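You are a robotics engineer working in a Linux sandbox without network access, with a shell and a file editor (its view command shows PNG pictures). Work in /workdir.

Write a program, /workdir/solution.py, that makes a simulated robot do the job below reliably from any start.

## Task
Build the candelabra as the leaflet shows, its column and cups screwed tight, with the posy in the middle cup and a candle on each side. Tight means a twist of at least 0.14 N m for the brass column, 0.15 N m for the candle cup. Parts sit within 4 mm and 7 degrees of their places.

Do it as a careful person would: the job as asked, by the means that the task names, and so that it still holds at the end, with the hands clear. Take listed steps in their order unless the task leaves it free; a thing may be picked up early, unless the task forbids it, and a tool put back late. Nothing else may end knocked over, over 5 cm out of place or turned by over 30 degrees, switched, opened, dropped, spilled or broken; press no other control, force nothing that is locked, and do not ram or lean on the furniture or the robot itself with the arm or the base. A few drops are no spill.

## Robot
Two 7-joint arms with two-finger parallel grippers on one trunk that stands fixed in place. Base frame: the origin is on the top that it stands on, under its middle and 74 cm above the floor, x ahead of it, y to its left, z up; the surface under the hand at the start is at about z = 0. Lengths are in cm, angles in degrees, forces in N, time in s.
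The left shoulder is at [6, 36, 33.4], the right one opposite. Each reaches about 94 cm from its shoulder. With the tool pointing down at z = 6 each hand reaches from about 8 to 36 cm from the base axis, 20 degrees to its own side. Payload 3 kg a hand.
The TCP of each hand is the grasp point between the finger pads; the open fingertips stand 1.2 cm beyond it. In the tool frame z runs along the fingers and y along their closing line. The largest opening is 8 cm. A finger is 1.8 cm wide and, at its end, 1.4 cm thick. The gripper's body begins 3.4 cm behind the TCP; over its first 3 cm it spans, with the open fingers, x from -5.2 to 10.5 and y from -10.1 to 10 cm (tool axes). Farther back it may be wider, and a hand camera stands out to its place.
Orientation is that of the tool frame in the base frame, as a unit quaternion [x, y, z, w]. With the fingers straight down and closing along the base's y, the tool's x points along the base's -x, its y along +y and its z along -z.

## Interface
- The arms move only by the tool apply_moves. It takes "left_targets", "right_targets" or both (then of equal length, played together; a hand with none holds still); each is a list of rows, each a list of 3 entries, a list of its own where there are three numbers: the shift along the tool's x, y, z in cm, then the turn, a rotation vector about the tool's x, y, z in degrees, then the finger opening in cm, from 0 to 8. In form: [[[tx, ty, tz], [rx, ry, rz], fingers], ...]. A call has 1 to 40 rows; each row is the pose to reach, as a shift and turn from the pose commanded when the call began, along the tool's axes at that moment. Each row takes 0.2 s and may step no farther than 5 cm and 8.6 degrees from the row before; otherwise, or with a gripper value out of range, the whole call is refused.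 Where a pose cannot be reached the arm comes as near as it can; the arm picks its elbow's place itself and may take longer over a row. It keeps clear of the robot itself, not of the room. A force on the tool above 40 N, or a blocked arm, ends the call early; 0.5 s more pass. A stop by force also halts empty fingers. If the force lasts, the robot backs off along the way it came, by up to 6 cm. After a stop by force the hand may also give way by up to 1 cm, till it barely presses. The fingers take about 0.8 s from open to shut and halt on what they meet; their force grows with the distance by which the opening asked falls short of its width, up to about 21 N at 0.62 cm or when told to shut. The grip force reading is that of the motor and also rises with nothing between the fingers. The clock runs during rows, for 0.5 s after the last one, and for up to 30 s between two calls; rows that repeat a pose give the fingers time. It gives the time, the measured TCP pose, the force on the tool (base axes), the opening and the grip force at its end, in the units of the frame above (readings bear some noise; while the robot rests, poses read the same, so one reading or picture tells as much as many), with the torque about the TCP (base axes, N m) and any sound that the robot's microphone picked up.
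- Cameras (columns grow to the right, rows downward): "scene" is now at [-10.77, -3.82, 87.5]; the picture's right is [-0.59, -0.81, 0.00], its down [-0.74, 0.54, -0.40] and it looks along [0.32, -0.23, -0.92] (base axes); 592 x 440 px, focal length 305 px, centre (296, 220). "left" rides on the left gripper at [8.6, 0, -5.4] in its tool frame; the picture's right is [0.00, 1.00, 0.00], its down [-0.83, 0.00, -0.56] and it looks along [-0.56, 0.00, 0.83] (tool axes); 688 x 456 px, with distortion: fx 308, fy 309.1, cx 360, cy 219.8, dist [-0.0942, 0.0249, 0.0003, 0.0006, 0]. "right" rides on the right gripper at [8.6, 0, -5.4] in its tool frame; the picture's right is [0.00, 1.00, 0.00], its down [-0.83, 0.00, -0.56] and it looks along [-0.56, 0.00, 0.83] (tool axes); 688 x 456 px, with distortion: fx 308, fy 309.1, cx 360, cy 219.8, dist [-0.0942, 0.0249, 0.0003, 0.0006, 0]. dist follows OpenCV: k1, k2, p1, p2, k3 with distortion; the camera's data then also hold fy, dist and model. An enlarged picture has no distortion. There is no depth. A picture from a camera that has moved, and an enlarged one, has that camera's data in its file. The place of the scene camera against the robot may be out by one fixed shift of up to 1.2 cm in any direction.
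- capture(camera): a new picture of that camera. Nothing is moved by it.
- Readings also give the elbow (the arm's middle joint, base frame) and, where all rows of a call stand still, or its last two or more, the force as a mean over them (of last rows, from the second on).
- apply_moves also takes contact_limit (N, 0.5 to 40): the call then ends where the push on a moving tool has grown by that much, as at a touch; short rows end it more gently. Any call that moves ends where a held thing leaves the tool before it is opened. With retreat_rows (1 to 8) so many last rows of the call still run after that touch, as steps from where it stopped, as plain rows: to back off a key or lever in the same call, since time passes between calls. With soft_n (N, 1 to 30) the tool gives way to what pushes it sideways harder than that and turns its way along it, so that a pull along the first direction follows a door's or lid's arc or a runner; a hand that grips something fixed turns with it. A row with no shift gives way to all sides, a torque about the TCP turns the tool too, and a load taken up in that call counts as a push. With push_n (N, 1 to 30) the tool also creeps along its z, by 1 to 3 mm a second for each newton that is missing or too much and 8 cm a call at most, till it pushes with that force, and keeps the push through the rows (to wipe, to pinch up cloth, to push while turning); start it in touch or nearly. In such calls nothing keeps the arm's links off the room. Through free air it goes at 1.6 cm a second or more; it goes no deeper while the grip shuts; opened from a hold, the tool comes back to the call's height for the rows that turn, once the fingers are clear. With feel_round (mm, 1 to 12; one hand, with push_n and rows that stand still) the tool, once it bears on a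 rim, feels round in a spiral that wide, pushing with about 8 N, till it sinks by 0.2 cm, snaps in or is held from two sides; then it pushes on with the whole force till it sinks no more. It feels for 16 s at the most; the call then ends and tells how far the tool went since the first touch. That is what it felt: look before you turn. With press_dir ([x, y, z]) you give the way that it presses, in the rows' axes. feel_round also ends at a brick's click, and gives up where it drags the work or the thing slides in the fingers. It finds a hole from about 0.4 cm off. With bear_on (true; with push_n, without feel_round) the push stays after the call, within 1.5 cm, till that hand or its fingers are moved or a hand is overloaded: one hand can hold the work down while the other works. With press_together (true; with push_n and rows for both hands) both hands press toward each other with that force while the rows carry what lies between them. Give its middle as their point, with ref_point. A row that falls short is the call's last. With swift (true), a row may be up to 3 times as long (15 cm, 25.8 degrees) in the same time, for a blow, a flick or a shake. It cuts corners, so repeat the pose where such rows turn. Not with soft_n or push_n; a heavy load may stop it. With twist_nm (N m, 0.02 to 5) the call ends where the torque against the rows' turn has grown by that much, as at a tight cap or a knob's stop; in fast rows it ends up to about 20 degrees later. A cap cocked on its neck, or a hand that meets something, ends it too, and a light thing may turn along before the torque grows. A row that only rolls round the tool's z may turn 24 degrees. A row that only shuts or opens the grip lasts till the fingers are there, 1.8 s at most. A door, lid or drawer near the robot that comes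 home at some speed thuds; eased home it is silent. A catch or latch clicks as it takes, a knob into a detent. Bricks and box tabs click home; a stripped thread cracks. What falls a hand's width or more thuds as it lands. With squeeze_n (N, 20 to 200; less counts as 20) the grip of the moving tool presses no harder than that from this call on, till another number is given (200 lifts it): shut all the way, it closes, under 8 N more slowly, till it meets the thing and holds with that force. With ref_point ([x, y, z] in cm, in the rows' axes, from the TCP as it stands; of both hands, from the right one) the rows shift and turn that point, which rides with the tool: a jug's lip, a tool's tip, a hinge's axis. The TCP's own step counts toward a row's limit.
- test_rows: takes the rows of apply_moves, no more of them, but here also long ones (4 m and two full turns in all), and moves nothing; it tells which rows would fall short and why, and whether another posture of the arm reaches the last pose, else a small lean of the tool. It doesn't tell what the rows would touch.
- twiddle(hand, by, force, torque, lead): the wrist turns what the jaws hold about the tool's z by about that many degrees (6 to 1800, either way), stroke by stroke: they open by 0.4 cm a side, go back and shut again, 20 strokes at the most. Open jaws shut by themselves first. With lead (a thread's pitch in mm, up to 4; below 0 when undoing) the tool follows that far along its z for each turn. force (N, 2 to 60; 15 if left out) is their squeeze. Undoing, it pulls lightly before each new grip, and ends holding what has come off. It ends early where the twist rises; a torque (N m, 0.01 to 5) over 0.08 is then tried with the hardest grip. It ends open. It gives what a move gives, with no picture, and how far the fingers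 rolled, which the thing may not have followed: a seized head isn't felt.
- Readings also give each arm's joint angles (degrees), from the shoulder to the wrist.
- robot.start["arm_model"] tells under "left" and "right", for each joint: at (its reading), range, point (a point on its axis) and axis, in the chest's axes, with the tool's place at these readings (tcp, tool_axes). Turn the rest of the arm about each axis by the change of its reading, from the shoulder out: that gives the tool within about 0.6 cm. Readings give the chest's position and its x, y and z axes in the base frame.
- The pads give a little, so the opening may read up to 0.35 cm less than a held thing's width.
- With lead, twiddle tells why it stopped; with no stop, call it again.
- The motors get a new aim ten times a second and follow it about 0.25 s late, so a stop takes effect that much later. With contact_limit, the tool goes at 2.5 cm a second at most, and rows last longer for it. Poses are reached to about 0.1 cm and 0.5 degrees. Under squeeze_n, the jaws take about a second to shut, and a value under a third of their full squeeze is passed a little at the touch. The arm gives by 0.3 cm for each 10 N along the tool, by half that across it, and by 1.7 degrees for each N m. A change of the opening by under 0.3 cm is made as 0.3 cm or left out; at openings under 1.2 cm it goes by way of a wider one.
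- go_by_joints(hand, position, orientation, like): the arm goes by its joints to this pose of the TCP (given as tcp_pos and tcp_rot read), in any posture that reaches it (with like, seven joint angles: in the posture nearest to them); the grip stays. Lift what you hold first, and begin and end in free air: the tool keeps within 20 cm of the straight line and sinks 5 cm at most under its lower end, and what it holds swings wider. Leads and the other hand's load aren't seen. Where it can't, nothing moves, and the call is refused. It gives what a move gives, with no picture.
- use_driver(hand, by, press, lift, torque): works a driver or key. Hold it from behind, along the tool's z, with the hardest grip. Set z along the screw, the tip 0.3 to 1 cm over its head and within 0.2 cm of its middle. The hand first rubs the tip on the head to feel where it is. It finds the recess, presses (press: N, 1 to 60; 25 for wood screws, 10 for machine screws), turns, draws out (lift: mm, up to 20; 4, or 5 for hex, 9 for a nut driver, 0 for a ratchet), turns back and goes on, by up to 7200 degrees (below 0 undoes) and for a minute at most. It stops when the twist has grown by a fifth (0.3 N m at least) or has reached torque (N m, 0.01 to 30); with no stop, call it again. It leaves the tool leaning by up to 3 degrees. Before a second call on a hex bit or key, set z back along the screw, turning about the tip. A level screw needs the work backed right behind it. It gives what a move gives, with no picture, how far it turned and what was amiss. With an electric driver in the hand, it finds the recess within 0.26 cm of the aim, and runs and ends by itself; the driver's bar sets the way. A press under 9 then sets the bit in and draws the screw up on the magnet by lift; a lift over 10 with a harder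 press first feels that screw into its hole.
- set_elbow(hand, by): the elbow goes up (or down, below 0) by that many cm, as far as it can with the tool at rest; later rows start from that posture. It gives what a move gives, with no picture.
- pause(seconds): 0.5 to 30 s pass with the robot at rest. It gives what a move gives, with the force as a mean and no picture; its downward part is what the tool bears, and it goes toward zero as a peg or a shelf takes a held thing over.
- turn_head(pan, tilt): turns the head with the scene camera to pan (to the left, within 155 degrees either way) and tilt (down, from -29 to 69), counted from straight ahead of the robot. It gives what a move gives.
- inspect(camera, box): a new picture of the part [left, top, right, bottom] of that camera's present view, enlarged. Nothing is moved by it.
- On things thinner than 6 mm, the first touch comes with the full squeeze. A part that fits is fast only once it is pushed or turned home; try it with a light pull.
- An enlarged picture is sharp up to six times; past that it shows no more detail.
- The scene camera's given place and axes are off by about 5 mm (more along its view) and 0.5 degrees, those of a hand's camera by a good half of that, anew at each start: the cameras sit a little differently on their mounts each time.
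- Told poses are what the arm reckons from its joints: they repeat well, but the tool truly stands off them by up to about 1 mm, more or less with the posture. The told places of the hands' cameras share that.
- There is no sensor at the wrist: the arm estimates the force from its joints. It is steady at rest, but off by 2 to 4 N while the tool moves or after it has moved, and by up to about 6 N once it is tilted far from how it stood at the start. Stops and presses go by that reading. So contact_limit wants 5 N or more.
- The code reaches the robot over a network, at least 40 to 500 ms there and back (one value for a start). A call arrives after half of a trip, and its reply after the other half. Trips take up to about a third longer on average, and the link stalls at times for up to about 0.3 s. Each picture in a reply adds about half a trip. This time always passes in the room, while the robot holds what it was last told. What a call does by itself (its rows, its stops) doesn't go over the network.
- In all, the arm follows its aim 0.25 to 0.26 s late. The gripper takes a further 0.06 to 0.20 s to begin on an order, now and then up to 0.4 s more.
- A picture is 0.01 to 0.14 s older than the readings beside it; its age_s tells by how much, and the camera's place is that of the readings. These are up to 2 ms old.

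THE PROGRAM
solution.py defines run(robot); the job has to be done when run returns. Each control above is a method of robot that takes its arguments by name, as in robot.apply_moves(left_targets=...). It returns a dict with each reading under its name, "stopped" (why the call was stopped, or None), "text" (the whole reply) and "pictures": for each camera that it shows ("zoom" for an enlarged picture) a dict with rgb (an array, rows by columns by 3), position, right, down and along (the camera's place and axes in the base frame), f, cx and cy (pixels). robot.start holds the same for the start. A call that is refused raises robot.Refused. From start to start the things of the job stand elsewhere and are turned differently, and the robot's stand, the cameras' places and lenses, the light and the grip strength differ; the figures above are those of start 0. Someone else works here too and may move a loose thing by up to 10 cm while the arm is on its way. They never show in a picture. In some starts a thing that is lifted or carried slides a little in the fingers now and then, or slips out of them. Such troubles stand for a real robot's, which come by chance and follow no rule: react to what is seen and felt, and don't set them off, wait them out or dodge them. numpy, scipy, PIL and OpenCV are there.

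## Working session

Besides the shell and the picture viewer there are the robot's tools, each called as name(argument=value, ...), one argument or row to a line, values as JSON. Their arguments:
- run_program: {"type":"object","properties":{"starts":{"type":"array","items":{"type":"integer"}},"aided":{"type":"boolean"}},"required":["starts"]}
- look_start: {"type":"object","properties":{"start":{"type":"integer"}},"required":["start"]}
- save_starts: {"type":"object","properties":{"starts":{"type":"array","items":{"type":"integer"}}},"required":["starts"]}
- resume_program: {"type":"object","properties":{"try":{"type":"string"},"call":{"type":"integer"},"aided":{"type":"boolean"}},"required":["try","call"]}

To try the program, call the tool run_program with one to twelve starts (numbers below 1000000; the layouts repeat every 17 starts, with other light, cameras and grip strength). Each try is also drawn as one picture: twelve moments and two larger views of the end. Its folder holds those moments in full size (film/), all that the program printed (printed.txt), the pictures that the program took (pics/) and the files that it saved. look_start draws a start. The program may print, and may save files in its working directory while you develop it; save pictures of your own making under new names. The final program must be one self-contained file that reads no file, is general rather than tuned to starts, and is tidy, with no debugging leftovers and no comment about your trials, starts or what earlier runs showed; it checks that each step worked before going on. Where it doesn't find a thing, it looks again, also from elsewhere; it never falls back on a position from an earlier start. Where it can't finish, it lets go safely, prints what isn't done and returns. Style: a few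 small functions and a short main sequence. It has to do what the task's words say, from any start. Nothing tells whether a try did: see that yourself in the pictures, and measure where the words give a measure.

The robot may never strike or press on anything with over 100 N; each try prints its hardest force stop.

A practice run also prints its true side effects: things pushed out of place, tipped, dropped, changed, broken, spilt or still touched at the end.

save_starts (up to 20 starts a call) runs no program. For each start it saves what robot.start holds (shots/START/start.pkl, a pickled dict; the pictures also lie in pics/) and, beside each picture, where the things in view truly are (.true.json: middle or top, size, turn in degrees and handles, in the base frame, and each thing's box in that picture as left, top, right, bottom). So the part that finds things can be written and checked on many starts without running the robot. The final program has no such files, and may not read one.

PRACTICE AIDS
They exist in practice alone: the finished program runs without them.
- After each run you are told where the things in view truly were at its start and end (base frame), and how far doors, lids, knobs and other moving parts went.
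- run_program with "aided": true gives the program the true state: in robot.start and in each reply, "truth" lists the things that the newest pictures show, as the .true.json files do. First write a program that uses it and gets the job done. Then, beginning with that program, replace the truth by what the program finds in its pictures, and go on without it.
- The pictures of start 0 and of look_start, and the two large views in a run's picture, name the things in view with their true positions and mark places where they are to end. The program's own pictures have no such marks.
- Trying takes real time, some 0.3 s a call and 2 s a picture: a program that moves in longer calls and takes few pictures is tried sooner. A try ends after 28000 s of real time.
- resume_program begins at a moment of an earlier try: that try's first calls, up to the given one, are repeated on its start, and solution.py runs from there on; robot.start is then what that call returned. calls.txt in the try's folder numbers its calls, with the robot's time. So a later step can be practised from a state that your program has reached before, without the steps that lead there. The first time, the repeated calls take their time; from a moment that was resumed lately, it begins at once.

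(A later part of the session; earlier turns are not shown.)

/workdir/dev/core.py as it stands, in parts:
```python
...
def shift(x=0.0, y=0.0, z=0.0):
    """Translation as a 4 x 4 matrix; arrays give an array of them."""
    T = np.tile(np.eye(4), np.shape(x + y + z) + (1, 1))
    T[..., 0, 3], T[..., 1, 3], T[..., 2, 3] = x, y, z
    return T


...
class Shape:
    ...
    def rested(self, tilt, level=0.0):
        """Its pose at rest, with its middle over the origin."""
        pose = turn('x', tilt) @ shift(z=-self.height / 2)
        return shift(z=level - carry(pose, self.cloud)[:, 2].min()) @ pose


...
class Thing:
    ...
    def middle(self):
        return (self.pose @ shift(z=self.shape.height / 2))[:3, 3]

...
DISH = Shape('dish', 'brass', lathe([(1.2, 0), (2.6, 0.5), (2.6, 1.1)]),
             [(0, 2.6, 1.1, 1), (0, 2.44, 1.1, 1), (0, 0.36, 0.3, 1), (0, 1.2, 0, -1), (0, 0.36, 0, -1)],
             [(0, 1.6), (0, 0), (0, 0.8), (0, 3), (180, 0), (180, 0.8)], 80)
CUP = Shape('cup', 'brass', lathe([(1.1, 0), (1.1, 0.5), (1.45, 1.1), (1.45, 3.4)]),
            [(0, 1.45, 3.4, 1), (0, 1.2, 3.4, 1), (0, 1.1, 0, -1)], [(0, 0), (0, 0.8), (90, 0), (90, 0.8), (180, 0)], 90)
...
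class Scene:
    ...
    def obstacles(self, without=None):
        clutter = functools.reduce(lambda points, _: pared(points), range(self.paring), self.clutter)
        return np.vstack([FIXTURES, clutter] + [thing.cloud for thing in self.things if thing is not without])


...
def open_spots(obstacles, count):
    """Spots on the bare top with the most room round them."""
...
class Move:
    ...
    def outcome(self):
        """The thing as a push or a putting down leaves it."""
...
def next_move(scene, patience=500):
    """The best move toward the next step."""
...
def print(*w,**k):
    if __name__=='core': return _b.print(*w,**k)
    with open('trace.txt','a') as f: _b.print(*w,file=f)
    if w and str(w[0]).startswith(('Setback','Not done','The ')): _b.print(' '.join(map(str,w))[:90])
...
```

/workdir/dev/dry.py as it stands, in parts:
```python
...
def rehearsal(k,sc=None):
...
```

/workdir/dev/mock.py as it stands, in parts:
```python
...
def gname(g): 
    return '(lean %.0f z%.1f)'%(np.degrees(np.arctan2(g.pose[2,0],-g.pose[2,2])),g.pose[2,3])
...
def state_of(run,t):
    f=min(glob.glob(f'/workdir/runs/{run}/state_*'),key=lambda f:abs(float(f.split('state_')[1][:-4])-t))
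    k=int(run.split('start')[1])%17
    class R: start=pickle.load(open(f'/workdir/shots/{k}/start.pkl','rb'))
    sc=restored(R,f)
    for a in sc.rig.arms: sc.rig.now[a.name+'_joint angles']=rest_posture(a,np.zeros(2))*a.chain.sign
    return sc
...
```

```bash
cd /workdir && cat src/b_shapes.py src/h_find.py src/i_scene.py
```

```text
# ---------------------------------------------------------------- the parts' shapes (z up from the underside)

def circle(radius, z, n=40):
    a = np.arange(n) * 2 * np.pi / n
    return np.column_stack([radius * np.cos(a), radius * np.sin(a), np.full(n, z)])


def lathe(profile, x=0.0):
    """Convex pieces of a turned body, from (radius, z) pairs."""
    return [np.vstack([circle(*a), circle(*b)]) + (x, 0, 0) for a, b in zip(profile, profile[1:]) if a[1] != b[1]]


def tube(path, radius):
    """Convex pieces of a bent rod, from (x, z) pairs."""
    ends = np.insert(np.array(path, float), 1, 0, axis=1)
    return [carry(pointing(a, b - a), lathe([(radius, -0.08), (radius, norm(b - a) + 0.08)])[0])
            for a, b in zip(ends, ends[1:])]


def block(length, width, height):
    """The one convex piece of a block."""
    corners = np.array([(-1, -1), (1, -1), (1, 1), (-1, 1)]) * [length / 2, width / 2]
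    loop = np.vstack([np.linspace(a, b, 48, endpoint=False) for a, b in zip(corners, np.roll(corners, -1, 0))])
    return [np.vstack([np.insert(loop, 2, z, axis=1) for z in (0, height)])]


def thinned(points, cell):
    return points[np.unique(np.round(points / cell), axis=0, return_index=True)[1]]


def filled(pieces):
    """Points that fill convex pieces, those on the surface first."""
    loops = [a + (b - a) * t for piece in pieces for a, b in [np.split(piece, 2)]
             for t in np.linspace(0, 1, 2 + int(norm(b[0] - a[0]) / 0.4))]
    inner = [loop.mean(0) + (loop - loop.mean(0)) * t for loop in loops
             for t in np.arange(0, 1, 0.4 / norm(loop - loop.mean(0)).max())]
    return thinned(np.vstack(loops + inner), 0.35)


@dataclass(eq=False)
class Shape:
    name: str
    colour: str
    pieces: list  # convex point sets
    rings: list  # sharp circular edges: (x, radius, z, the way that their face looks along z)
    rests: list  # how it may be found: (tilt, height of what it rests on)
    lying: float = None  # its tilt when it is laid down
    round: bool = True
    blooms: list = ()  # pieces that only take up room

    def __post_init__(self):
        self.body, self.cloud = filled(self.pieces), filled([*self.pieces, *self.blooms])
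        self.height = self.cloud[:, 2].max()

    def rested(self, tilt, level=0.0):
        """Its pose at rest, with its middle over the origin."""
        pose = turn('x', tilt) @ shift(z=-self.height / 2)
        return shift(z=level - carry(pose, self.cloud)[:, 2].min()) @ pose


@dataclass(eq=False)
class Thing:
    shape: Shape
    pose: np.ndarray
    close: bool = False  # whether it was seen from close by

    @property
    def cloud(self):
        return carry(self.pose, self.shape.cloud)

    @property
    def middle(self):
        return (self.pose @ shift(z=self.shape.height / 2))[:3, 3]

    @property
    def tilt(self):
        return angle(self.pose[:3, 2], UP)

    @property
    def pieces(self):
        return [carry(self.pose, piece) for piece in [*self.shape.pieces, *self.shape.blooms]]


ARM_X, SEAT_Z, PEG, BOSS_Z, CUP_FLOOR = 8.8, 6.1, 2.1, 2.6, 1.0
BEND = [(0.8, 4.1), (3.1, 4.45), (6.25, 2.9), (8.1, 3.1), (8.7, 3.7), (ARM_X, 5.1)]
SEAT = [(0.55, 5.1), (1.2, 5.87), (1.2, SEAT_Z), (0.3, SEAT_Z), (0.3, 6.93), (0.2, 7.05)]
HUB = [(0.6, 0), (0.8, 0.2), (0.8, PEG), (1.25, PEG), (1.25, 2.6), (0.9, 2.9), (0.9, 5.5)] + SEAT[1:]
STUDS = (0.0, -ARM_X, ARM_X)

BOSS = Shape('boss', 'brass', lathe([(1.5, 2.0), (1.5, BOSS_Z), (0.4, BOSS_Z), (0.4, 3.3), (0.3, 3.4)]),
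             [(0, 1.5, BOSS_Z, 1), (0, 0.3, 3.4, 1)], [])
FOOT = Shape('foot', 'brass', lathe([(5.6, 0), (5.6, 0.72), (5.52, 0.82), (1.5, 2.0)]) + BOSS.pieces,
             [(0, 5.56, 0.8, 1)] + BOSS.rings, [(0, 0)])
COLUMN = Shape('column', 'brass', lathe([(1.5, 0), (1.5, 0.5), (1.05, 1.0), (0.95, 1.4), (1.2, 2.8), (0.95, 4.2),
                                         (1.3, 4.8), (1.3, 7.0)]),
               [(0, 1.3, 7.0, 1), (0, 0.95, 7.0, 1), (0, 1.5, 0, -1)], [(92, 0), (0, 0), (180, 0), (92, 0.8)], 92)
BRANCH = Shape('branch', 'brass', lathe(HUB) + lathe(SEAT, -ARM_X) + lathe(SEAT, ARM_X) + tube(BEND, 0.42)
               + tube([(-x, z) for x, z in BEND], 0.42),
               [(x, r, z, 1) for x in STUDS for r, z in ((1.2, SEAT_Z), (0.2, 7.05))],
               [(0, 0), (0, 0.9), (92, 0)], 92, round=False)
DISH = Shape('dish', 'brass', lathe([(1.2, 0), (2.6, 0.5), (2.6, 1.1)]),
             [(0, 2.6, 1.1, 1), (0, 2.44, 1.1, 1), (0, 0.36, 0.3, 1), (0, 1.2, 0, -1), (0, 0.36, 0, -1)],
             [(0, 1.6), (0, 0), (0, 0.8), (0, 3), (180, 0), (180, 0.8)], 80)
CUP = Shape('cup', 'brass', lathe([(1.1, 0), (1.1, 0.5), (1.45, 1.1), (1.45, 3.4)]),
            [(0, 1.45, 3.4, 1), (0, 1.2, 3.4, 1), (0, 1.1, 0, -1)], [(0, 0), (0, 0.8), (90, 0), (90, 0.8), (180, 0)], 90)
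CANDLE = Shape('candle', 'wax', lathe([(0.9, 0), (1.05, 0.2), (1.05, 11.2), (0.3, 12.6)]), [],
               [(0, 0.8), (0, 0), (90, 0), (90, 0.8)], 90)
BLOOMS = Shape('blooms', 'flower', lathe([(1.0, 5.0), (1.4, 6.0), (2.3, 6.3), (2.45, 7.6), (1.0, 9.4)]), [], [])
POSY = Shape('posy', 'flower', lathe([(0.85, 0), (1.05, 0.25), (1.05, 5.0)]), [], [(78, 0), (0, 0), (0, 0.8)], 78,
             blooms=BLOOMS.pieces)
SCONCE = Shape('cup', 'brass', CUP.pieces + [piece - (0, 0, 0.25) for piece in DISH.pieces], CUP.rings[:2], [])
SEAT_TOP = Shape('seat', 'brass', lathe(SEAT), [(0, 1.2, SEAT_Z, 1), (0, 0.2, 7.05, 1)], [])
STUD = Shape('stud', 'brass', lathe([(0.3, 0.3), (0.3, 0.83), (0.2, 0.95)]), [(0, 0.2, 0.95, 1)], [])  # over a dish
STANDS = [Shape(name, 'wood', block(*size), [], [(0, 0)], round=False) for name, size in (
    ('board', (12.4, 19.6, 0.8)), ('candle block', (6, 19, 3)), ('branch holder', (12, 5.6, 3)))]
KIT = [FOOT, BRANCH, DISH, DISH, DISH, COLUMN, CUP, CUP, CUP, CANDLE, CANDLE, POSY]


CELL = 0.4
FINE = (np.arange(-6, 54, CELL), np.arange(-76, 76, CELL), np.arange(CELL / 2, 13, CELL))
COARSE = (np.arange(-4, 70.0), np.arange(-86, 87.0), np.arange(0.5, 28))


def gather(pictures, maps, grid):
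    """For each cell of the grid: the sum of the maps of the pictures that show it, and their number."""
    size = [len(axis) for axis in grid]
    total, count = np.zeros(size + [maps[0].shape[2]], np.float32), np.zeros(size, np.float32)
    for k, x in enumerate(grid[0]):
        cells = lattice([x], *grid[1:]).reshape(*size[1:], 3)
        for picture, image in zip(pictures, maps):
            u = picture.project(cells)
            shown = picture.shows(u)
            total[k] += sample(image, u).reshape(total[k].shape) * shown[..., None]
            count[k] += shown
    return total, count


def colour_hulls(pictures):
    """For each colour: how far the pictures agree that a cell of the fine grid has it."""
    colours = ['brass', 'wax', 'tape', 'wood', 'flower']
    maps = [(255 * np.dstack([picture.likeness(colour) for colour in colours])).astype(np.uint8) for picture in pictures]
    total, count = gather(pictures, maps, FINE)
    return {colour: (total[..., k] / 255 / np.maximum(count, 1.3)) ** 2 for k, colour in enumerate(colours)}


def cell_of(points):
    index = np.round((points - [axis[0] for axis in FINE]) / CELL).astype(int)
    return tuple(np.moveaxis(index.clip(0, [len(axis) - 1 for axis in FINE]), -1, 0))


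def climb(rate, pose, middle):
    """The best rated pose near the given one, shifted and turned any way about the middle."""
    for spread in np.repeat([1.0, 0.6, 0.3, 0.15], 3):
        x = RANDOM.normal(0, spread, (6, 250)) * (np.arange(250) > 0)
        turned = turn('x', 14 * x[3]) @ turn('y', 14 * x[4]) @ turn('z', 10 * x[5])
        tries = pose @ shift(*0.7 * x[:3] + middle[:, None]) @ turned @ shift(*-middle)
        pose = tries[np.argmax(rate(tries))]
    return rate(pose), pose


def guesses(shape, rest, hulls, count, askew):
    """The poses at one kind of rest, or askew near it, that best match the hull of the shape's colour: (score, pose)."""
    random, hull, pose = np.random.default_rng(0), hulls[shape.colour], shape.rested(*rest)
    body = carry(pose, shape.cloud)
    box = random.uniform(body.min(0) - 1.2, body.max(0) + 1.2, (8000, 3))
    beside = cKDTree(body[:, :2]).query(box[:, :2])[0] > 0.45
    shell = box[beside & (cKDTree(body).query(box)[0] < 1.1) & (box[:, 2] > rest[1] + 0.2)]
    heart = body[np.argmin(norm(body - body.mean(0)))]
    body, shell, stem = (random.permutation(points)[:100] for points in (body, shell, carry(pose, shape.body)))

    def rate(moves):
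        score = hull[cell_of(carry(moves, body))].mean(-1) - hull[cell_of(carry(moves, shell))].mean(-1)
        if shape is POSY:
            score *= 1 + 0.7 * hulls['tape'][cell_of(carry(moves, stem))].mean(-1)
        return score + askew * carry(moves, body)[..., 2].min(-1).clip(None, 0)

    strong = np.argwhere(hull[:, :, cell_of(heart)[2]] > 0.3)
    spots = np.column_stack([FINE[0][strong[:, 0]], FINE[1][strong[:, 1]], np.zeros(len(strong))])
    spots = thinned(spots, 0.8 if len(spots) > 4000 else CELL / 2)
    upright = rest[0] % 180 == 0
    yaws = [0.0] if upright and shape.round else np.arange(0, 180 if upright else 360, 10 if shape.round else 4)
    turned = turn('z', yaws) @ shift(-heart[0], -heart[1])
    score, found = np.array([rate(shift(*spots.T) @ T) for T in turned]), []
    while len(found) < count and score.size and score.max() > 0.25 - 0.1 * askew:
        i, k = np.unravel_index(np.argmax(score), score.shape)
        move = shift(*spots[k]) @ turned[i]
        found.append(climb(rate, move, heart) if askew else (score[i, k], move))
        score[:, norm(spots - spots[k]) < max(2, np.ptp(body[:, 0]) / 3)] = 0
    return [(score, move @ pose) for score, move in found]


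def colour_share(thing, pictures):
    """The share of the thing's outline that has its colour. Of the posy, some of the tape has to show."""
    points, values = carry(thing.pose, thing.shape.body[::7]), [[0.0]]
    colour, weight = ('tape', 2.5) if thing.shape is POSY else (thing.shape.colour, 1.0)
    for picture in pictures:
        u, blooms = picture.project(points), picture.paint([carry(thing.pose, piece) for piece in thing.shape.blooms])
        values.append(lookup(picture.likeness(colour), u)[picture.shows(u) & (lookup(blooms, u) == 0)])
    return min(weight * np.concatenate(values).mean(), 1.0)


def unlikely(thing, rest, known):
    """A forfeit for a rest that doesn't agree with what lies under the thing, or that is rare."""
    under = [other.shape.height for other in known if other.shape in STANDS
             and (abs(carry(inv(other.pose), thing.middle[None])) < other.shape.cloud.max(0))[0, :2].all()]
    agrees = 0 < rest[1] <= under[0] + 0.85 if under else rest[1] == 0
    return 0.2 * (not agrees) + 0.08 * (rest[0] == 180) + 0.2 * (thing.shape is DISH and rest[1] == 0.8)


def either_way(thing):
    """The thing's pose, and for a lying one that looks much the same from both ends, the reverse."""
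    alike = thing.shape in (COLUMN, CUP, CANDLE) and 45 < thing.tilt < 135
    return [about(shift(*thing.middle), way) @ thing.pose for way in [0, 180][:1 + alike]]


def candidates(shape, count, hulls, pictures, known, askew):
    """Things of the shape that may be there, fitted to the pictures: (merit, thing)."""
    rests = [(tilt, 1.2) for tilt in {tilt for tilt, _ in shape.rests}] if askew else shape.rests
    rough = [(score - (0.25 if askew else unlikely(Thing(shape, pose), rest, known)), pose)
             for rest in rests for score, pose in guesses(shape, rest, hulls, count + 3, askew)]
    spread = [0.3, 0.3, 0.4, 6, 6, 4] if askew else [0.3, 0.3, 0.05, 0, 0, 3]
    for score, pose in sorted(rough, key=lambda guess: -guess[0])[:3 + 3 * count]:
        fits = [refine(shape, twin, pictures, spread) for twin in either_way(Thing(shape, pose))]
        pose, quality = max(fits, key=lambda fit: fit[1])
        yield 0.7 * quality * colour_share(Thing(shape, pose), pictures) + 0.6 * score, Thing(shape, pose)


def find(wanted, hulls, pictures, known, askew=False):
    """The wanted shapes, as far as they are seen clear of the known things."""
    fitted = [fit for shape in dict.fromkeys(wanted)
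              for fit in candidates(shape, wanted.count(shape), hulls, pictures, known, askew)]
    found, wanted = [], list(wanted)
    for merit, thing in sorted(fitted, key=lambda fit: -fit[0]):
        thing.merit = merit  # DEV
        ALL.append(thing)  # DEV
        rivals = [other.cloud for other in known + found if other.shape.colour == thing.shape.colour]
        shared = rivals and np.mean(cKDTree(np.vstack(rivals)).query(thing.cloud[::5])[0] < 0.5) > 0.2
        if merit > (0.42 if thing.shape is POSY else 0.55) - 0.05 * askew and thing.shape in wanted and not shared:
            found.append(thing)
            wanted.remove(thing.shape)
            hulls[thing.shape.colour][cell_of(thing.cloud)] = 0
    return found


def unexplained(picture, things):
    """The pixels that show neither the work top, the floor behind the robot, nor one of the things."""
    plain = picture.likeness('table')
    for thing in things:
        inside = cv2.dilate(picture.paint(thing.pieces), np.ones((7, 7))) > 0
        own = 1.0 if thing.shape is POSY else 1 - picture.likeness('flower')
        plain = np.maximum(plain, inside * own)
    behind = picture.on_level(lattice(*map(np.arange, plain.shape))[:, ::-1], 0)[:, 0] < -4
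    return cv2.medianBlur(((plain < 0.4) & ~behind.reshape(plain.shape)).astype(np.uint8), 5).astype(np.float32)


def clutter_in(pictures, things):
    """Points of whatever else stands on the top: the cells that no picture sees through."""
    plain, views = gather(pictures, [1 - unexplained(picture, things)[..., None] for picture in pictures], COARSE)
    free, cells = plain[..., 0] > 0.5, lattice(*COARSE)
    apart = cKDTree(np.vstack([thing.cloud for thing in things])).query(cells, distance_upper_bound=2)[0] > 1.2
    apart &= (norm(cells[:, :2] - [2, 0]) > 8) & (norm(abs(cells[:, :2]) - [6, 36]) > 13)
    solid = ~free & apart.reshape(free.shape) & (COARSE[2] < ceiling(~free[..., 0] & (views[..., 0] > 0))[..., None])
    solid[..., 0] &= ndimage.binary_opening(solid[..., 0] & (views[..., 0] > 0), np.ones((2, 2)))
    for level in range(1, solid.shape[2]):
        below = solid[..., level - 1]
        solid[..., level] &= (views[..., level] > 2) | below | ndimage.binary_dilation(below) & (views[..., level] > 0)
    lumps = ndimage.label(solid)[0]
    solid &= np.bincount(lumps.ravel())[lumps] > 8
    return skin((solid * (COARSE[2] + 0.5)).max(2))


def skin(heights):
    """The cells of the coarse grid on the surface of a map of heights."""
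    solid = COARSE[2] < heights[..., None]
    return lattice(*COARSE)[(solid & ~ndimage.binary_erosion(solid)).ravel()]


def pared(clutter):
    """The clutter less a cm all round, as the pictures make it out wider than it is. Slim things keep their size."""
    heights = np.zeros((len(COARSE[0]), len(COARSE[1])))
    np.maximum.at(heights, tuple((clutter[:, :2] - [COARSE[0][0], COARSE[1][0]]).astype(int).T), clutter[:, 2] + 0.5)
    core = ndimage.grey_erosion(heights, size=3)
    return skin(np.where(heights > ndimage.grey_dilation(core, size=5) + 2, heights, core))


def ceiling(footprints):
    """How high things can be: only the wide leaflets are tall, and they lean back from their front edges."""
    wide = ndimage.binary_opening(footprints, np.ones((15, 15)))
    front = ndimage.minimum_filter1d(np.where(wide.any(0), wide.argmax(0), 99), 7)
    behind = np.arange(len(wide))[:, None] - front
    return np.where(behind < -6, 19, 2 * behind + 1.5)


ALL = []  # DEV


# ---------------------------------------------------------------- the work top

LEVELS = {FOOT: 0.0, COLUMN: BOSS_Z, BRANCH: BOSS_Z + COLUMN.height - PEG}
LEVELS[SEAT_TOP], LEVELS[DISH] = LEVELS[BRANCH], LEVELS[BRANCH] + SEAT_Z
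LEVELS[CUP] = LEVELS[DISH] + 0.25
LEVELS[CANDLE] = LEVELS[POSY] = LEVELS[CUP] + CUP_FLOOR
LEFT, MIDDLE, RIGHT = -ARM_X, 0.0, ARM_X
STEPS = [(FOOT, MIDDLE), (COLUMN, MIDDLE), (BRANCH, MIDDLE), (DISH, MIDDLE), (DISH, LEFT), (DISH, RIGHT),
         (CUP, LEFT), (CUP, RIGHT), (CUP, MIDDLE), (POSY, MIDDLE), (CANDLE, LEFT), (CANDLE, RIGHT)]


@dataclass(eq=False)
class Scene:
    """What is known of the top. site: the candelabra's place, with x along the branch; built: its steps so far."""
    rig: Rig
    clutter: np.ndarray = None
    stands: list = ()
    loose: list = ()
    built: list = ()
    site: np.ndarray = None
    held: 'Move' = None  # the move whose thing is in a hand
    misses: tuple = ()  # the moves with which the present step has failed
    slack: tuple = ()  # the steps whose part is on its thread, but was not felt to get tight
    paring: int = 0  # by how many cm the clutter is taken to be slimmer than it looks

    def place(self, step):
        return Thing(step[0], self.site @ shift(step[1], 0, LEVELS[step[0]]))

    def note(self, x, point):
        """Correct the site by a point that was seen on the upright line through the stud at x."""
        if x:
            self.site = self.site @ turn('z', bearing(carry(inv(self.site), point[None])[0] / x))
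        else:
            self.site = shift(*(point - self.site[:3, 3])[:2]) @ self.site

    @property
    def due(self):
        return [step for step in STEPS if step not in self.built]

    @property
    def things(self):
        return [*self.stands, *self.loose, *map(self.place, self.built)]

    def obstacles(self, without=None):
        clutter = functools.reduce(lambda points, _: pared(points), range(self.paring), self.clutter)
        return np.vstack([FIXTURES, clutter] + [thing.cloud for thing in self.things if thing is not without])


def find_site(scene, hulls, pictures):
    """Find anew where the foot stands and how the branch is turned."""
    places = [scene.site] + [foot.pose for foot in find([FOOT], hulls, pictures, scene.stands)]
    fits = [refine(FOOT, place, pictures, [0.3, 0.3, 0, 0, 0, 0]) for place in places]
    foot = max(fits, key=lambda fit: fit[1] * colour_share(Thing(FOOT, fit[0]), pictures))[0]
    scene.site = shift(*foot[:2, 3]) @ turn('z', bearing(scene.site[:, 0]))
    if (BRANCH, MIDDLE) in scene.built:
        sites = scene.site @ turn('z', np.arange(-90, 90, 2))
        scene.site = max(sites, key=lambda site: colour_share(Thing(BRANCH, site @ shift(z=LEVELS[BRANCH])), pictures))


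def still_there(scene, step, pictures):
    """Whether a built part is seen in its place. Only what may come off easily is looked at."""
    holder = (CUP, step[1]) if step[0] is DISH else step
    if step[0] not in (CANDLE, POSY) and holder in scene.built and holder not in scene.slack:
        return True
    pose, quality = refine(step[0], scene.place(step).pose, pictures, [0.3, 0.3, 0.2, 2, 2, 0])
    share = colour_share(Thing(BLOOMS if step[0] is POSY else step[0], pose), pictures)
    trace('there', step[0].name, step[1], quality, share)
    return share > 0.55 and (quality > 0.52 or step[0] in (CANDLE, POSY))


def same(a, b):
    """Whether two sightings are of one thing at one place, whichever way round."""
    return a.shape is b.shape and norm(a.middle - b.middle) < 0.9 and abs(a.pose[:3, 2] @ b.pose[:3, 2]) > 0.98


def tilt_to_fit(thing, pictures):
    """Give a lying thing its slant, where that fits the pictures far better than a level pose."""
    level = refine(thing.shape, thing.pose, pictures, [0.3, 0.3, 0.05, 0, 0, 3])[1]
    if level < 0.75:
        pose, quality = slanted(thing, pictures, 10)
        trace('slant', thing.shape.name, level, quality, Thing(thing.shape, pose).tilt)
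        thing.pose = pose if quality > level + 0.15 else thing.pose


def survey(scene, height):
    """Look over the whole top and note where everything is. A close look counts for more, while it still agrees."""
    pictures = overview(scene.rig, height)
    hulls = colour_hulls(pictures)
    known, scene.stands, scene.loose = scene.loose, find(STANDS, hulls, pictures, []), []
    if scene.built:
        find_site(scene, hulls, pictures)
        scene.built = [step for step in scene.built if still_there(scene, step, pictures)]
        scene.slack = tuple(step for step in scene.slack if step in scene.built)
    wanted = [shape for shape, _ in scene.due]
    if scene.held:
        wanted.remove(scene.held.thing.shape)
    for askew, shape in itertools.product((False, True), dict.fromkeys(KIT)):
        missing = wanted.count(shape) - sum(thing.shape is shape for thing in scene.loose)
        scene.loose += find([shape] * missing, hulls, pictures, scene.things, askew)
    for thing in scene.loose:
        if thing.shape is FOOT or thing.shape is not POSY and 45 < thing.tilt < 135:
            tilt_to_fit(thing, pictures)
    scene.loose = [next((old for old in known if old.close and same(old, thing)), thing) for thing in scene.loose]
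    scene.clutter = clutter_in(pictures, scene.things)
    trace('survey', scene.rig.now['t'], [(t.shape.name, *t.middle.round(1).tolist(), round(t.tilt)) for t in scene.loose])
```

```bash
cd /workdir && cat > /tmp/t5.py <<'E'
from dry import *
which=sys.argv[1]
sc=state_of('038_start45',706)
print([(t.shape.name,t.middle.round(1).tolist(),round(t.tilt)) for t in sc.loose], len(sc.built))
t0=time.time()
if which=='a':
    rehearsal(45,sc)
E
cat > /tmp/t6.py <<'E'
from dry import *
import glob
for run in ['039_start57','039_start58','039_start61']:
  fs=sorted(glob.glob(f'/workdir/runs/{run}/state_*'))
  for f in fs:
    t=float(f.split('state_')[1][:-4]); sc=state_of(run,t)
    if len(sc.built)==5: break
  else: continue
  for shape,n in ((DISH,5),(CUP,8)):
    for f in fs:
        t=float(f.split('state_')[1][:-4]); sc=state_of(run,t)
        if len(sc.built)==n: break
    else: continue
    th=next(t for t in sc.loose if t.shape is shape)
    spot=list(open_spots(sc.obstacles(),3))[2]
    th.pose=shift(*spot)@shape.rested(180)
    t0=time.time()
    for i in range(4):
        try: m=next_move(sc)
        except Failed as w: print(w); break
        print(run,shape.name,spot,m.arm.name,m.grip and gname(m.grip),m.step,None if m.step else (m.outcome.middle,m.outcome.tilt),round(time.time()-t0),flush=True)
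        if m.step: break
        sc.loose=[x for x in sc.loose if x is not m.thing]+[m.outcome]
E
(timeout 500 ./py /tmp/t5.py a > /tmp/o5.txt 2>&1 &) ; timeout 400 ./py /tmp/t6.py; cat /tmp/o5.txt
```

```text
no way to bring a dish to its place
039_start58 cup [ 40. -27.] right None None (array([ 42.83, -29.83,   1.7 ]), 180.0) 82
[('dish', [36.8, -55.5, 0.6], 180), ('dish', [21.5, 37.0, 2.1], 0), ('cup', [19.7, 30.6, 2.5], 0), ('cup', [34.9, 26.0, 2.5], 0), ('cup', [25.6, 27.9, 2.5], 0), ('candle', [31.9, -18.9, 7.1], 0), ('candle', [25.3, -17.2, 7.1], 0), ('posy', [11.6, -16.6, 1.9], 78)] 4
45 site [28.  5.] 45 (0s): cupR-30* disR42*! disR0 FAILED: no way to bring a dish to its place | t 119 swings 38 cpu 71
      dish route m0.1 None 2s
```

```bash
cd /workdir && cat src/f_plan.py && cat dev/why.py
```

```text
# ---------------------------------------------------------------- planning

MAST = np.array([(1.3 - 0.19 * z, 0, z, 2.0) for z in range(9, 80, 2)] + [(-12, 0, 88, 11)])
PEDESTAL = np.array([(0, 0, 2.3, 5.2), (0, 0, 5.8, 3.6)])
MAST_FOOT = lathe([(5.2, 0), (5.2, 3.5), (4.4, 3.6), (4.4, 5.5), (2.8, 5.6), (2.8, 8.7)]) + [
    block(18.6, 4.5, 2)[0] + (-1.8, 0, 8.7)]
LEVERS = np.array([1, 1, 0.8, 0.8, 0.5, 0.5, 0.3])  # how much each joint moves the hand
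HOP = np.array([45, 35, 45, 45, 50, 50, 85])  # how far each joint is sent at a time


def base_balls(arm):
    """Balls that fill the arm's base, with the berth that the robot keeps from it."""
    return np.array([(0, 0, 3, 9.6), (0, 0, 7, 10.2), (0, 0, 11.4, 10.2), (-9.5, -2.3, 6, 7.3), (-9.5, 2.3, 6, 7.3),
                     (0, 0, 18, 7.4), (0, 0, 25.3, 7.0)]) + np.r_[arm.chain.shoulder[:2], 0, 0]


def arm_balls(arm, q):
    """Balls that fill the arm and its hand in the posture q."""
    hand = hand_balls(arm.gap)
    return np.vstack([np.column_stack([arm.chain.balls(q), Chain.RADII + 1]), base_balls(arm),
                      np.column_stack([carry(arm.chain.frames(q)[2], hand[:, :3]), hand[:, 3]])])


def rest_posture(arm, spot=np.zeros(2)):
    """A high posture that leaves room for work at the spot. Close by, the arm stands tall and edge on."""
    away = spot[:2] - arm.chain.shoulder[:2]
    if norm(away) > 29:
        return np.array([arm.side * 90, -38, 0, 135, 0, 92, -45.0])
    return np.array([arm.side * min((arm.side * bearing(away) + 10) % 180 - 10, 155), 0, 0, 35, 0, 140, -45.0])


def gap_to(balls, middles, radii):
    """The gap between each of the balls (middles, radii) and the nearest of the given ones, up to 8."""
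    gaps = np.full(middles.shape[:-1], 8.0)
    if middles.size:
        points = middles.reshape(-1, 3)
        outside = norm(balls[:, :3] - balls[:, :3].clip(points.min(0), points.max(0))) - balls[:, 3]
        square = (middles ** 2).sum(-1)
        for ball in balls[outside < 8 + radii.max()]:
            apart = np.sqrt(abs(square - middles @ (2 * ball[:3]) + ball[:3] @ ball[:3]))
            gaps = np.minimum(gaps, apart - ball[3] - radii)
    return gaps


def least(costs, groups, count):
    """The indices of the so many least costs in each group."""
    order = np.lexsort([costs, groups])
    return order[np.arange(len(order)) - np.searchsorted(groups[order], groups[order]) < count]


@dataclass(eq=False)
class Plan:
    cost: float
    option: int
    poses: np.ndarray
    joints: np.ndarray
    opening: float
    steadying: tuple = None  # the cup that the other hand is to hold, and that hand's plan


class Space:
    """What one arm has to keep clear of. Ease is clearance in units of the least that each piece needs.

    Without an opening, the hand is taken as it is now, with its load.
    """

    def __init__(self, arm, obstacles, opening=None, margin=0.0, other=None, load=None):
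        self.arm, self.chain, load = arm, arm.chain, arm.load if opening is None else load
        self.tree = cKDTree(obstacles, balanced_tree=False, compact_nodes=True)
        self.opening = arm.gap if opening is None else min(opening, 8.0)
        self.balls = hand_balls(self.opening)
        self.need = np.interp(-self.balls[:, 2], [1, 3, 6, 15], [0.12, 0.3, 0.45, 1.0]) + margin
        if load:
            points = thinned(load.cloud, 1.2)
            self.balls = np.vstack([self.balls, np.insert(points, 3, 0, axis=1)])
            self.need = np.r_[self.need, np.full(len(points), 0.5 + margin)]
        self.robot = np.vstack([MAST, PEDESTAL, arm_balls(arm.other, arm.other.joints if other is None else other)])
        self.base, self.margin, self.berth = base_balls(arm), margin, np.interp(margin, [0, 1.5], [1.2, 2.2])
        self.level = load.pose[:3, 2] if load and load.shape is FOOT else None  # the foot is carried level

    def room(self, middles, radii):
        nearest = self.tree.query(middles, eps=0.02, distance_upper_bound=12)[0]
        return np.minimum(nearest, middles[..., 2]) - radii

    def hand_ease(self, poses):
        middles, radii = carry(poses, self.balls[:, :3]), self.balls[:, 3]
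        body = gap_to(np.vstack([self.robot, self.base]), middles, radii) / self.berth
        upright = np.inf if self.level is None else (poses[..., 2, :3] @ self.level - 0.7) / 0.08
        return np.minimum(np.minimum(self.room(middles, radii) / self.need, body).min(-1), upright)

    def link_ease(self, q):
        middles, radii, hand = self.chain.balls(q), Chain.RADII, self.balls[PALM]
        outer = np.concatenate([middles[..., Chain.FOREARM, :], carry(self.chain.frames(q)[2], hand[:, :3])], axis=-2)
        sizes = np.r_[radii[Chain.FOREARM], hand[:, 3]]
        folded = norm(outer[..., None, :] - middles[..., None, Chain.SHOULDER, :]) - sizes[:, None] - radii[Chain.SHOULDER]
        body = [folded.min((-2, -1)), gap_to(self.robot, middles, radii).min(-1),
                gap_to(self.base, middles[..., Chain.FOREARM, :], radii[Chain.FOREARM]).min(-1)]
        room = self.room(middles[..., Chain.BEYOND, :], radii[Chain.BEYOND]).min(-1)
        return np.minimum(np.min(body, axis=0) / self.berth, room / (1.3 + self.margin))

    def ease(self, q):
        return np.minimum(self.hand_ease(self.chain.frames(q)[2]), self.link_ease(q))

    def strain(self, q):
        """How awkward postures are: near their limits, stretched, with the wrist turned over or the elbow low."""
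        near = (np.array([1, 1, 1, 1, 1, 1, 0.7]) * 6 / (self.chain.slack(q) + 2)).sum(1)
        elbow = self.chain.balls(q)[:, Chain.ELBOW, 2].mean(1)
        return near + 2 * ramp(-q[:, 3], -55, -30) + 2 * ramp(-q[:, 5], -5, 20) + 2 * ramp(-elbow, -58, -20)

    def plans(self, options, costs=0.0, groups=None):
        """For each group of options the best that can be done. An option is a row of tool poses joined by straight
        moves, the tightest one first. Gives {group: Plan}."""
        groups = np.zeros(len(options), int) if groups is None else groups
        ease = self.hand_ease(options[:, 0])
        ease[ease >= 1] = self.hand_ease(options[ease >= 1]).min(1)
        costs = costs + 2.5 / np.clip(ease, 0.5, 8)
        clear = np.flatnonzero(ease >= 1)
        index, q = self.chain.solve(options[clear, 0], 8.0)
        if not len(q):
            return {}
        index = clear[index]
        cost = costs[index] + self.strain(q) + 0.001 * abs(q - self.arm.joints).sum(1)
        cost += 3.0 / np.clip(self.link_ease(q), 0.05, 5)
        best = least(cost, index, 4)
        best = best[least(cost[best], groups[index[best]], max(16, 200 // (groups.max() + 1)))]
        index, cost, path, good = index[best], cost[best], [q[best]], np.ones(len(best), bool)
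        for step in range(1, options.shape[1]):
            q, miss = self.chain.follow(path[-1], options[index, step])
            good &= (miss < 0.1) & (abs(q - path[-1]).max(1) < 60)
            path.append(q)
        cost, path = cost + np.max([self.strain(q) for q in path], axis=0), np.stack(path, 1)
        good &= self.link_ease(path).min(1) >= 1
        return {groups[index[k]]: Plan(cost[k], index[k], options[index[k]], path[k], self.opening)
                for k in np.argsort(-cost) if good[k]}

    def moved(self, q, by):
        """The postures that have the tool shifted by each of the given steps from where it is in the posture q."""
        tool, q = self.chain.frames(q)[2], np.tile(q, (len(by), 1))
        for share in (0.35, 0.7, 1):
            q = self.chain.follow(q, shift(*share * by.T) @ tool)[0]
        return q

    def exits(self, q):
        """Rows of postures that lead from q into the open: upward, back along the fingers, or on a trail found before."""
        rows = [self.moved(q, np.outer([7, 15, 25], UP))]
        for back in self.moved(q, np.outer([-5, -11], self.chain.frames(q)[2][:3, 2])):
            rows.append([back, *self.moved(back, np.outer([7, 15, 23], UP))])
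        return rows + [trail[1:] for trail in self.arm.trails if abs(trail[0] - q).max() < 15][-2:]

    def route(self, start, goal, patience=700):
        """Postures from start to goal between which the joints can go straight, or None.

        Ways are grown from both ends till they meet. Near an end, as little room as there is at that end will do.
        """
        ends = np.array([start, goal])
        tight, tools = self.ease(ends) - 0.1 / (0.25 + self.margin), self.chain.frames(ends)[2][:, :3, 3]

        def clear(way):
            q = np.vstack([np.linspace(a, b, 2 + int(abs(b - a).max() / 3)) for a, b in zip(way, way[1:])])
            away = norm(self.chain.frames(q)[2][:, None, :3, 3] - tools) + 0.1 * abs(q[:, None] - ends).max(-1)
            need = (tight + away / 18).min(1).clip(None, 1)
            return (self.ease(q[::4]) >= need[::4]).all() and (self.ease(q) >= need).all()

        def sprouts(q):
            for row in self.exits(q):
                yield from itertools.takewhile(lambda way: clear(way[-2:]), ([q, *row[:k + 1]] for k in range(len(row))))

        def nearest(ways, q):
            return ways[np.argmin(norm((np.array([way[-1] for way in ways]) - q) * LEVERS))]

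        def shortened(way):
            jump = next(k for k in range(len(way) - 1, 0, -1) if k == 1 or clear([way[0], way[k]]))
            return way[:1] + (shortened(way[jump:]) if jump < len(way) - 1 else way[-1:])

        if self.ease(ends)[1] < 0.13:
            return None
        trees = [[[q], *sprouts(q)] for q in ends]
        for out, back in sorted(itertools.product(*trees), key=lambda pair: len(pair[0] + pair[1])):
            if clear([out[-1], back[-1]]):
                return shortened(out + back[::-1])
        for attempt in range(patience):
            own, far = trees[attempt % 2], trees[1 - attempt % 2]
            a, b = (ways[RANDOM.integers(len(ways))][-1] for ways in trees)
            aim = a + RANDOM.random() * (b - a) + RANDOM.normal(0, 12 + attempt / 20, 7)
            way = nearest(own, aim)
            step = way[-1] + (aim - way[-1]) * min(1, RANDOM.uniform(8, 40) / norm((aim - way[-1]) * LEVERS))
            if self.chain.slack(step).min() > 3 and clear([way[-1], step]):
                own.append(way + [step])
                if clear([step, nearest(far, step)[-1]]):
                    trail = shortened(own[-1] + nearest(far, step)[::-1])
                    self.arm.trails += [trail, trail[::-1]]
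                    return trail[::1 - 2 * (attempt % 2)]


def hop(arm, q):
    """Go by the joints to a posture near by; tells whether the tool got there."""
    try:
        stop = arm.swing(q)
    except Refusal as why:
        trace('refused', arm.name, arm.joints.round(), q.round(), arm.other.joints.round(), why)
        stop = arm.through(arm.chain.frames(np.linspace(arm.joints, q, 40))[2][1:], contact_limit=20)
    if stop and 'force' in stop:
        raise Failed(f'the {arm.name} arm met something on its way')
    if stop or abs(arm.joints - q).max() > 12:  # DEV
        trace('astray', arm.name, (arm.joints - q).round(), stop)  # DEV
    return not stop and arm.is_at(arm.chain.frames(q)[2], 1.5)


def keep_to(space, start, goal):
    """Go straight by the joints; tells whether that worked. The robot may hold the elbow otherwise, if there is room."""
    arm, planned = space.arm, min(space.ease(np.linspace(start, goal, 40)).min(), 1)
    for hops in range(1 + int((abs(goal - arm.joints) / HOP).max()), 0, -1):
        if space.ease(np.linspace(arm.joints, goal, 40)).min() < planned - 0.35 - 0.1 / (0.25 + space.margin):
            return False
        if not hop(arm, arm.joints + (goal - arm.joints) / hops):
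            return False
    return True


def go(arm, goal, obstacles):
    """Bring the arm to the posture along a clear route with the widest berth; plan anew where it strays."""
    for _ in range(5):
        for space in (Space(arm, obstacles, margin=margin) for margin in (1.5, 0.7, 0.1)):
            route = space.route(arm.joints, goal)
            if route:
                break
        if route and all(keep_to(space, *leg) for leg in zip(route, route[1:])):
            return
        trace('replan', arm.name, bool(route))
        if arm.is_at(arm.chain.frames(goal)[2], 0.5):
            return
        if not route:
            break
    raise Failed(f'no clear way for the {arm.name} arm')
from mock import *
def why(sc,th,top=3,table=None,spins=None):
    shape=th.shape; obs=sc.obstacles()
    lab=np.concatenate([['fixture']*len(FIXTURES),['clutter']*len(sc.clutter)]+[[t.shape.name]*len(t.cloud) for t in sc.things])
    for arm in sc.rig.arms:
        out=[]
        for g in table or GRIPS[shape]:
            tools=(spun(th) if spins is None else th.pose@turn('z',spins))@g.pose
            sp=Space(arm,obs,g.width+SPARE,other=rest_posture(arm.other,th.middle))
            path=np.stack(round_grips(tools,rise_of(th)),1)
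            m=carry(path,sp.balls[:,:3]); r=sp.balls[:,3]
            room=sp.room(m,r); body=gap_to(np.vstack([sp.robot,sp.base]),m,r)
            e=np.minimum(room/sp.need,body/sp.berth)
            idx,q=arm.chain.solve(tools,8.0)
            le=sp.link_ease(q) if len(q) else []
            for i in range(len(tools)):
                s,b=np.unravel_index(np.argmin(e[i]),e[i].shape)
                if body[i,s,b]/sp.berth<room[i,s,b]/sp.need[b]:
                    B=np.vstack([sp.robot,sp.base]); j=np.argmin(norm(B[:,:3]-m[i,s,b])-B[:,3]); what='robot%s'%B[j].round(0)
                else:
                    d,j=sp.tree.query(m[i,s,b]); what='table' if m[i,s,b,2]<d else lab[j]+str(obs[j].round(1))
                l=max([le[k] for k in np.flatnonzero(idx==i)],default=-9)
                out.append((min(e[i].min(),l),e[i].min(),l,gname(g),i,s,b,round(float(min(room[i,s,b],body[i,s,b])),2),what,tools[i,:3,2].round(2)))
        out.sort(key=lambda o:-o[0])
        for o in out[:top]: print('  ',arm.name,'hand %.2f link %.2f'%o[1:3],*o[3:])
```

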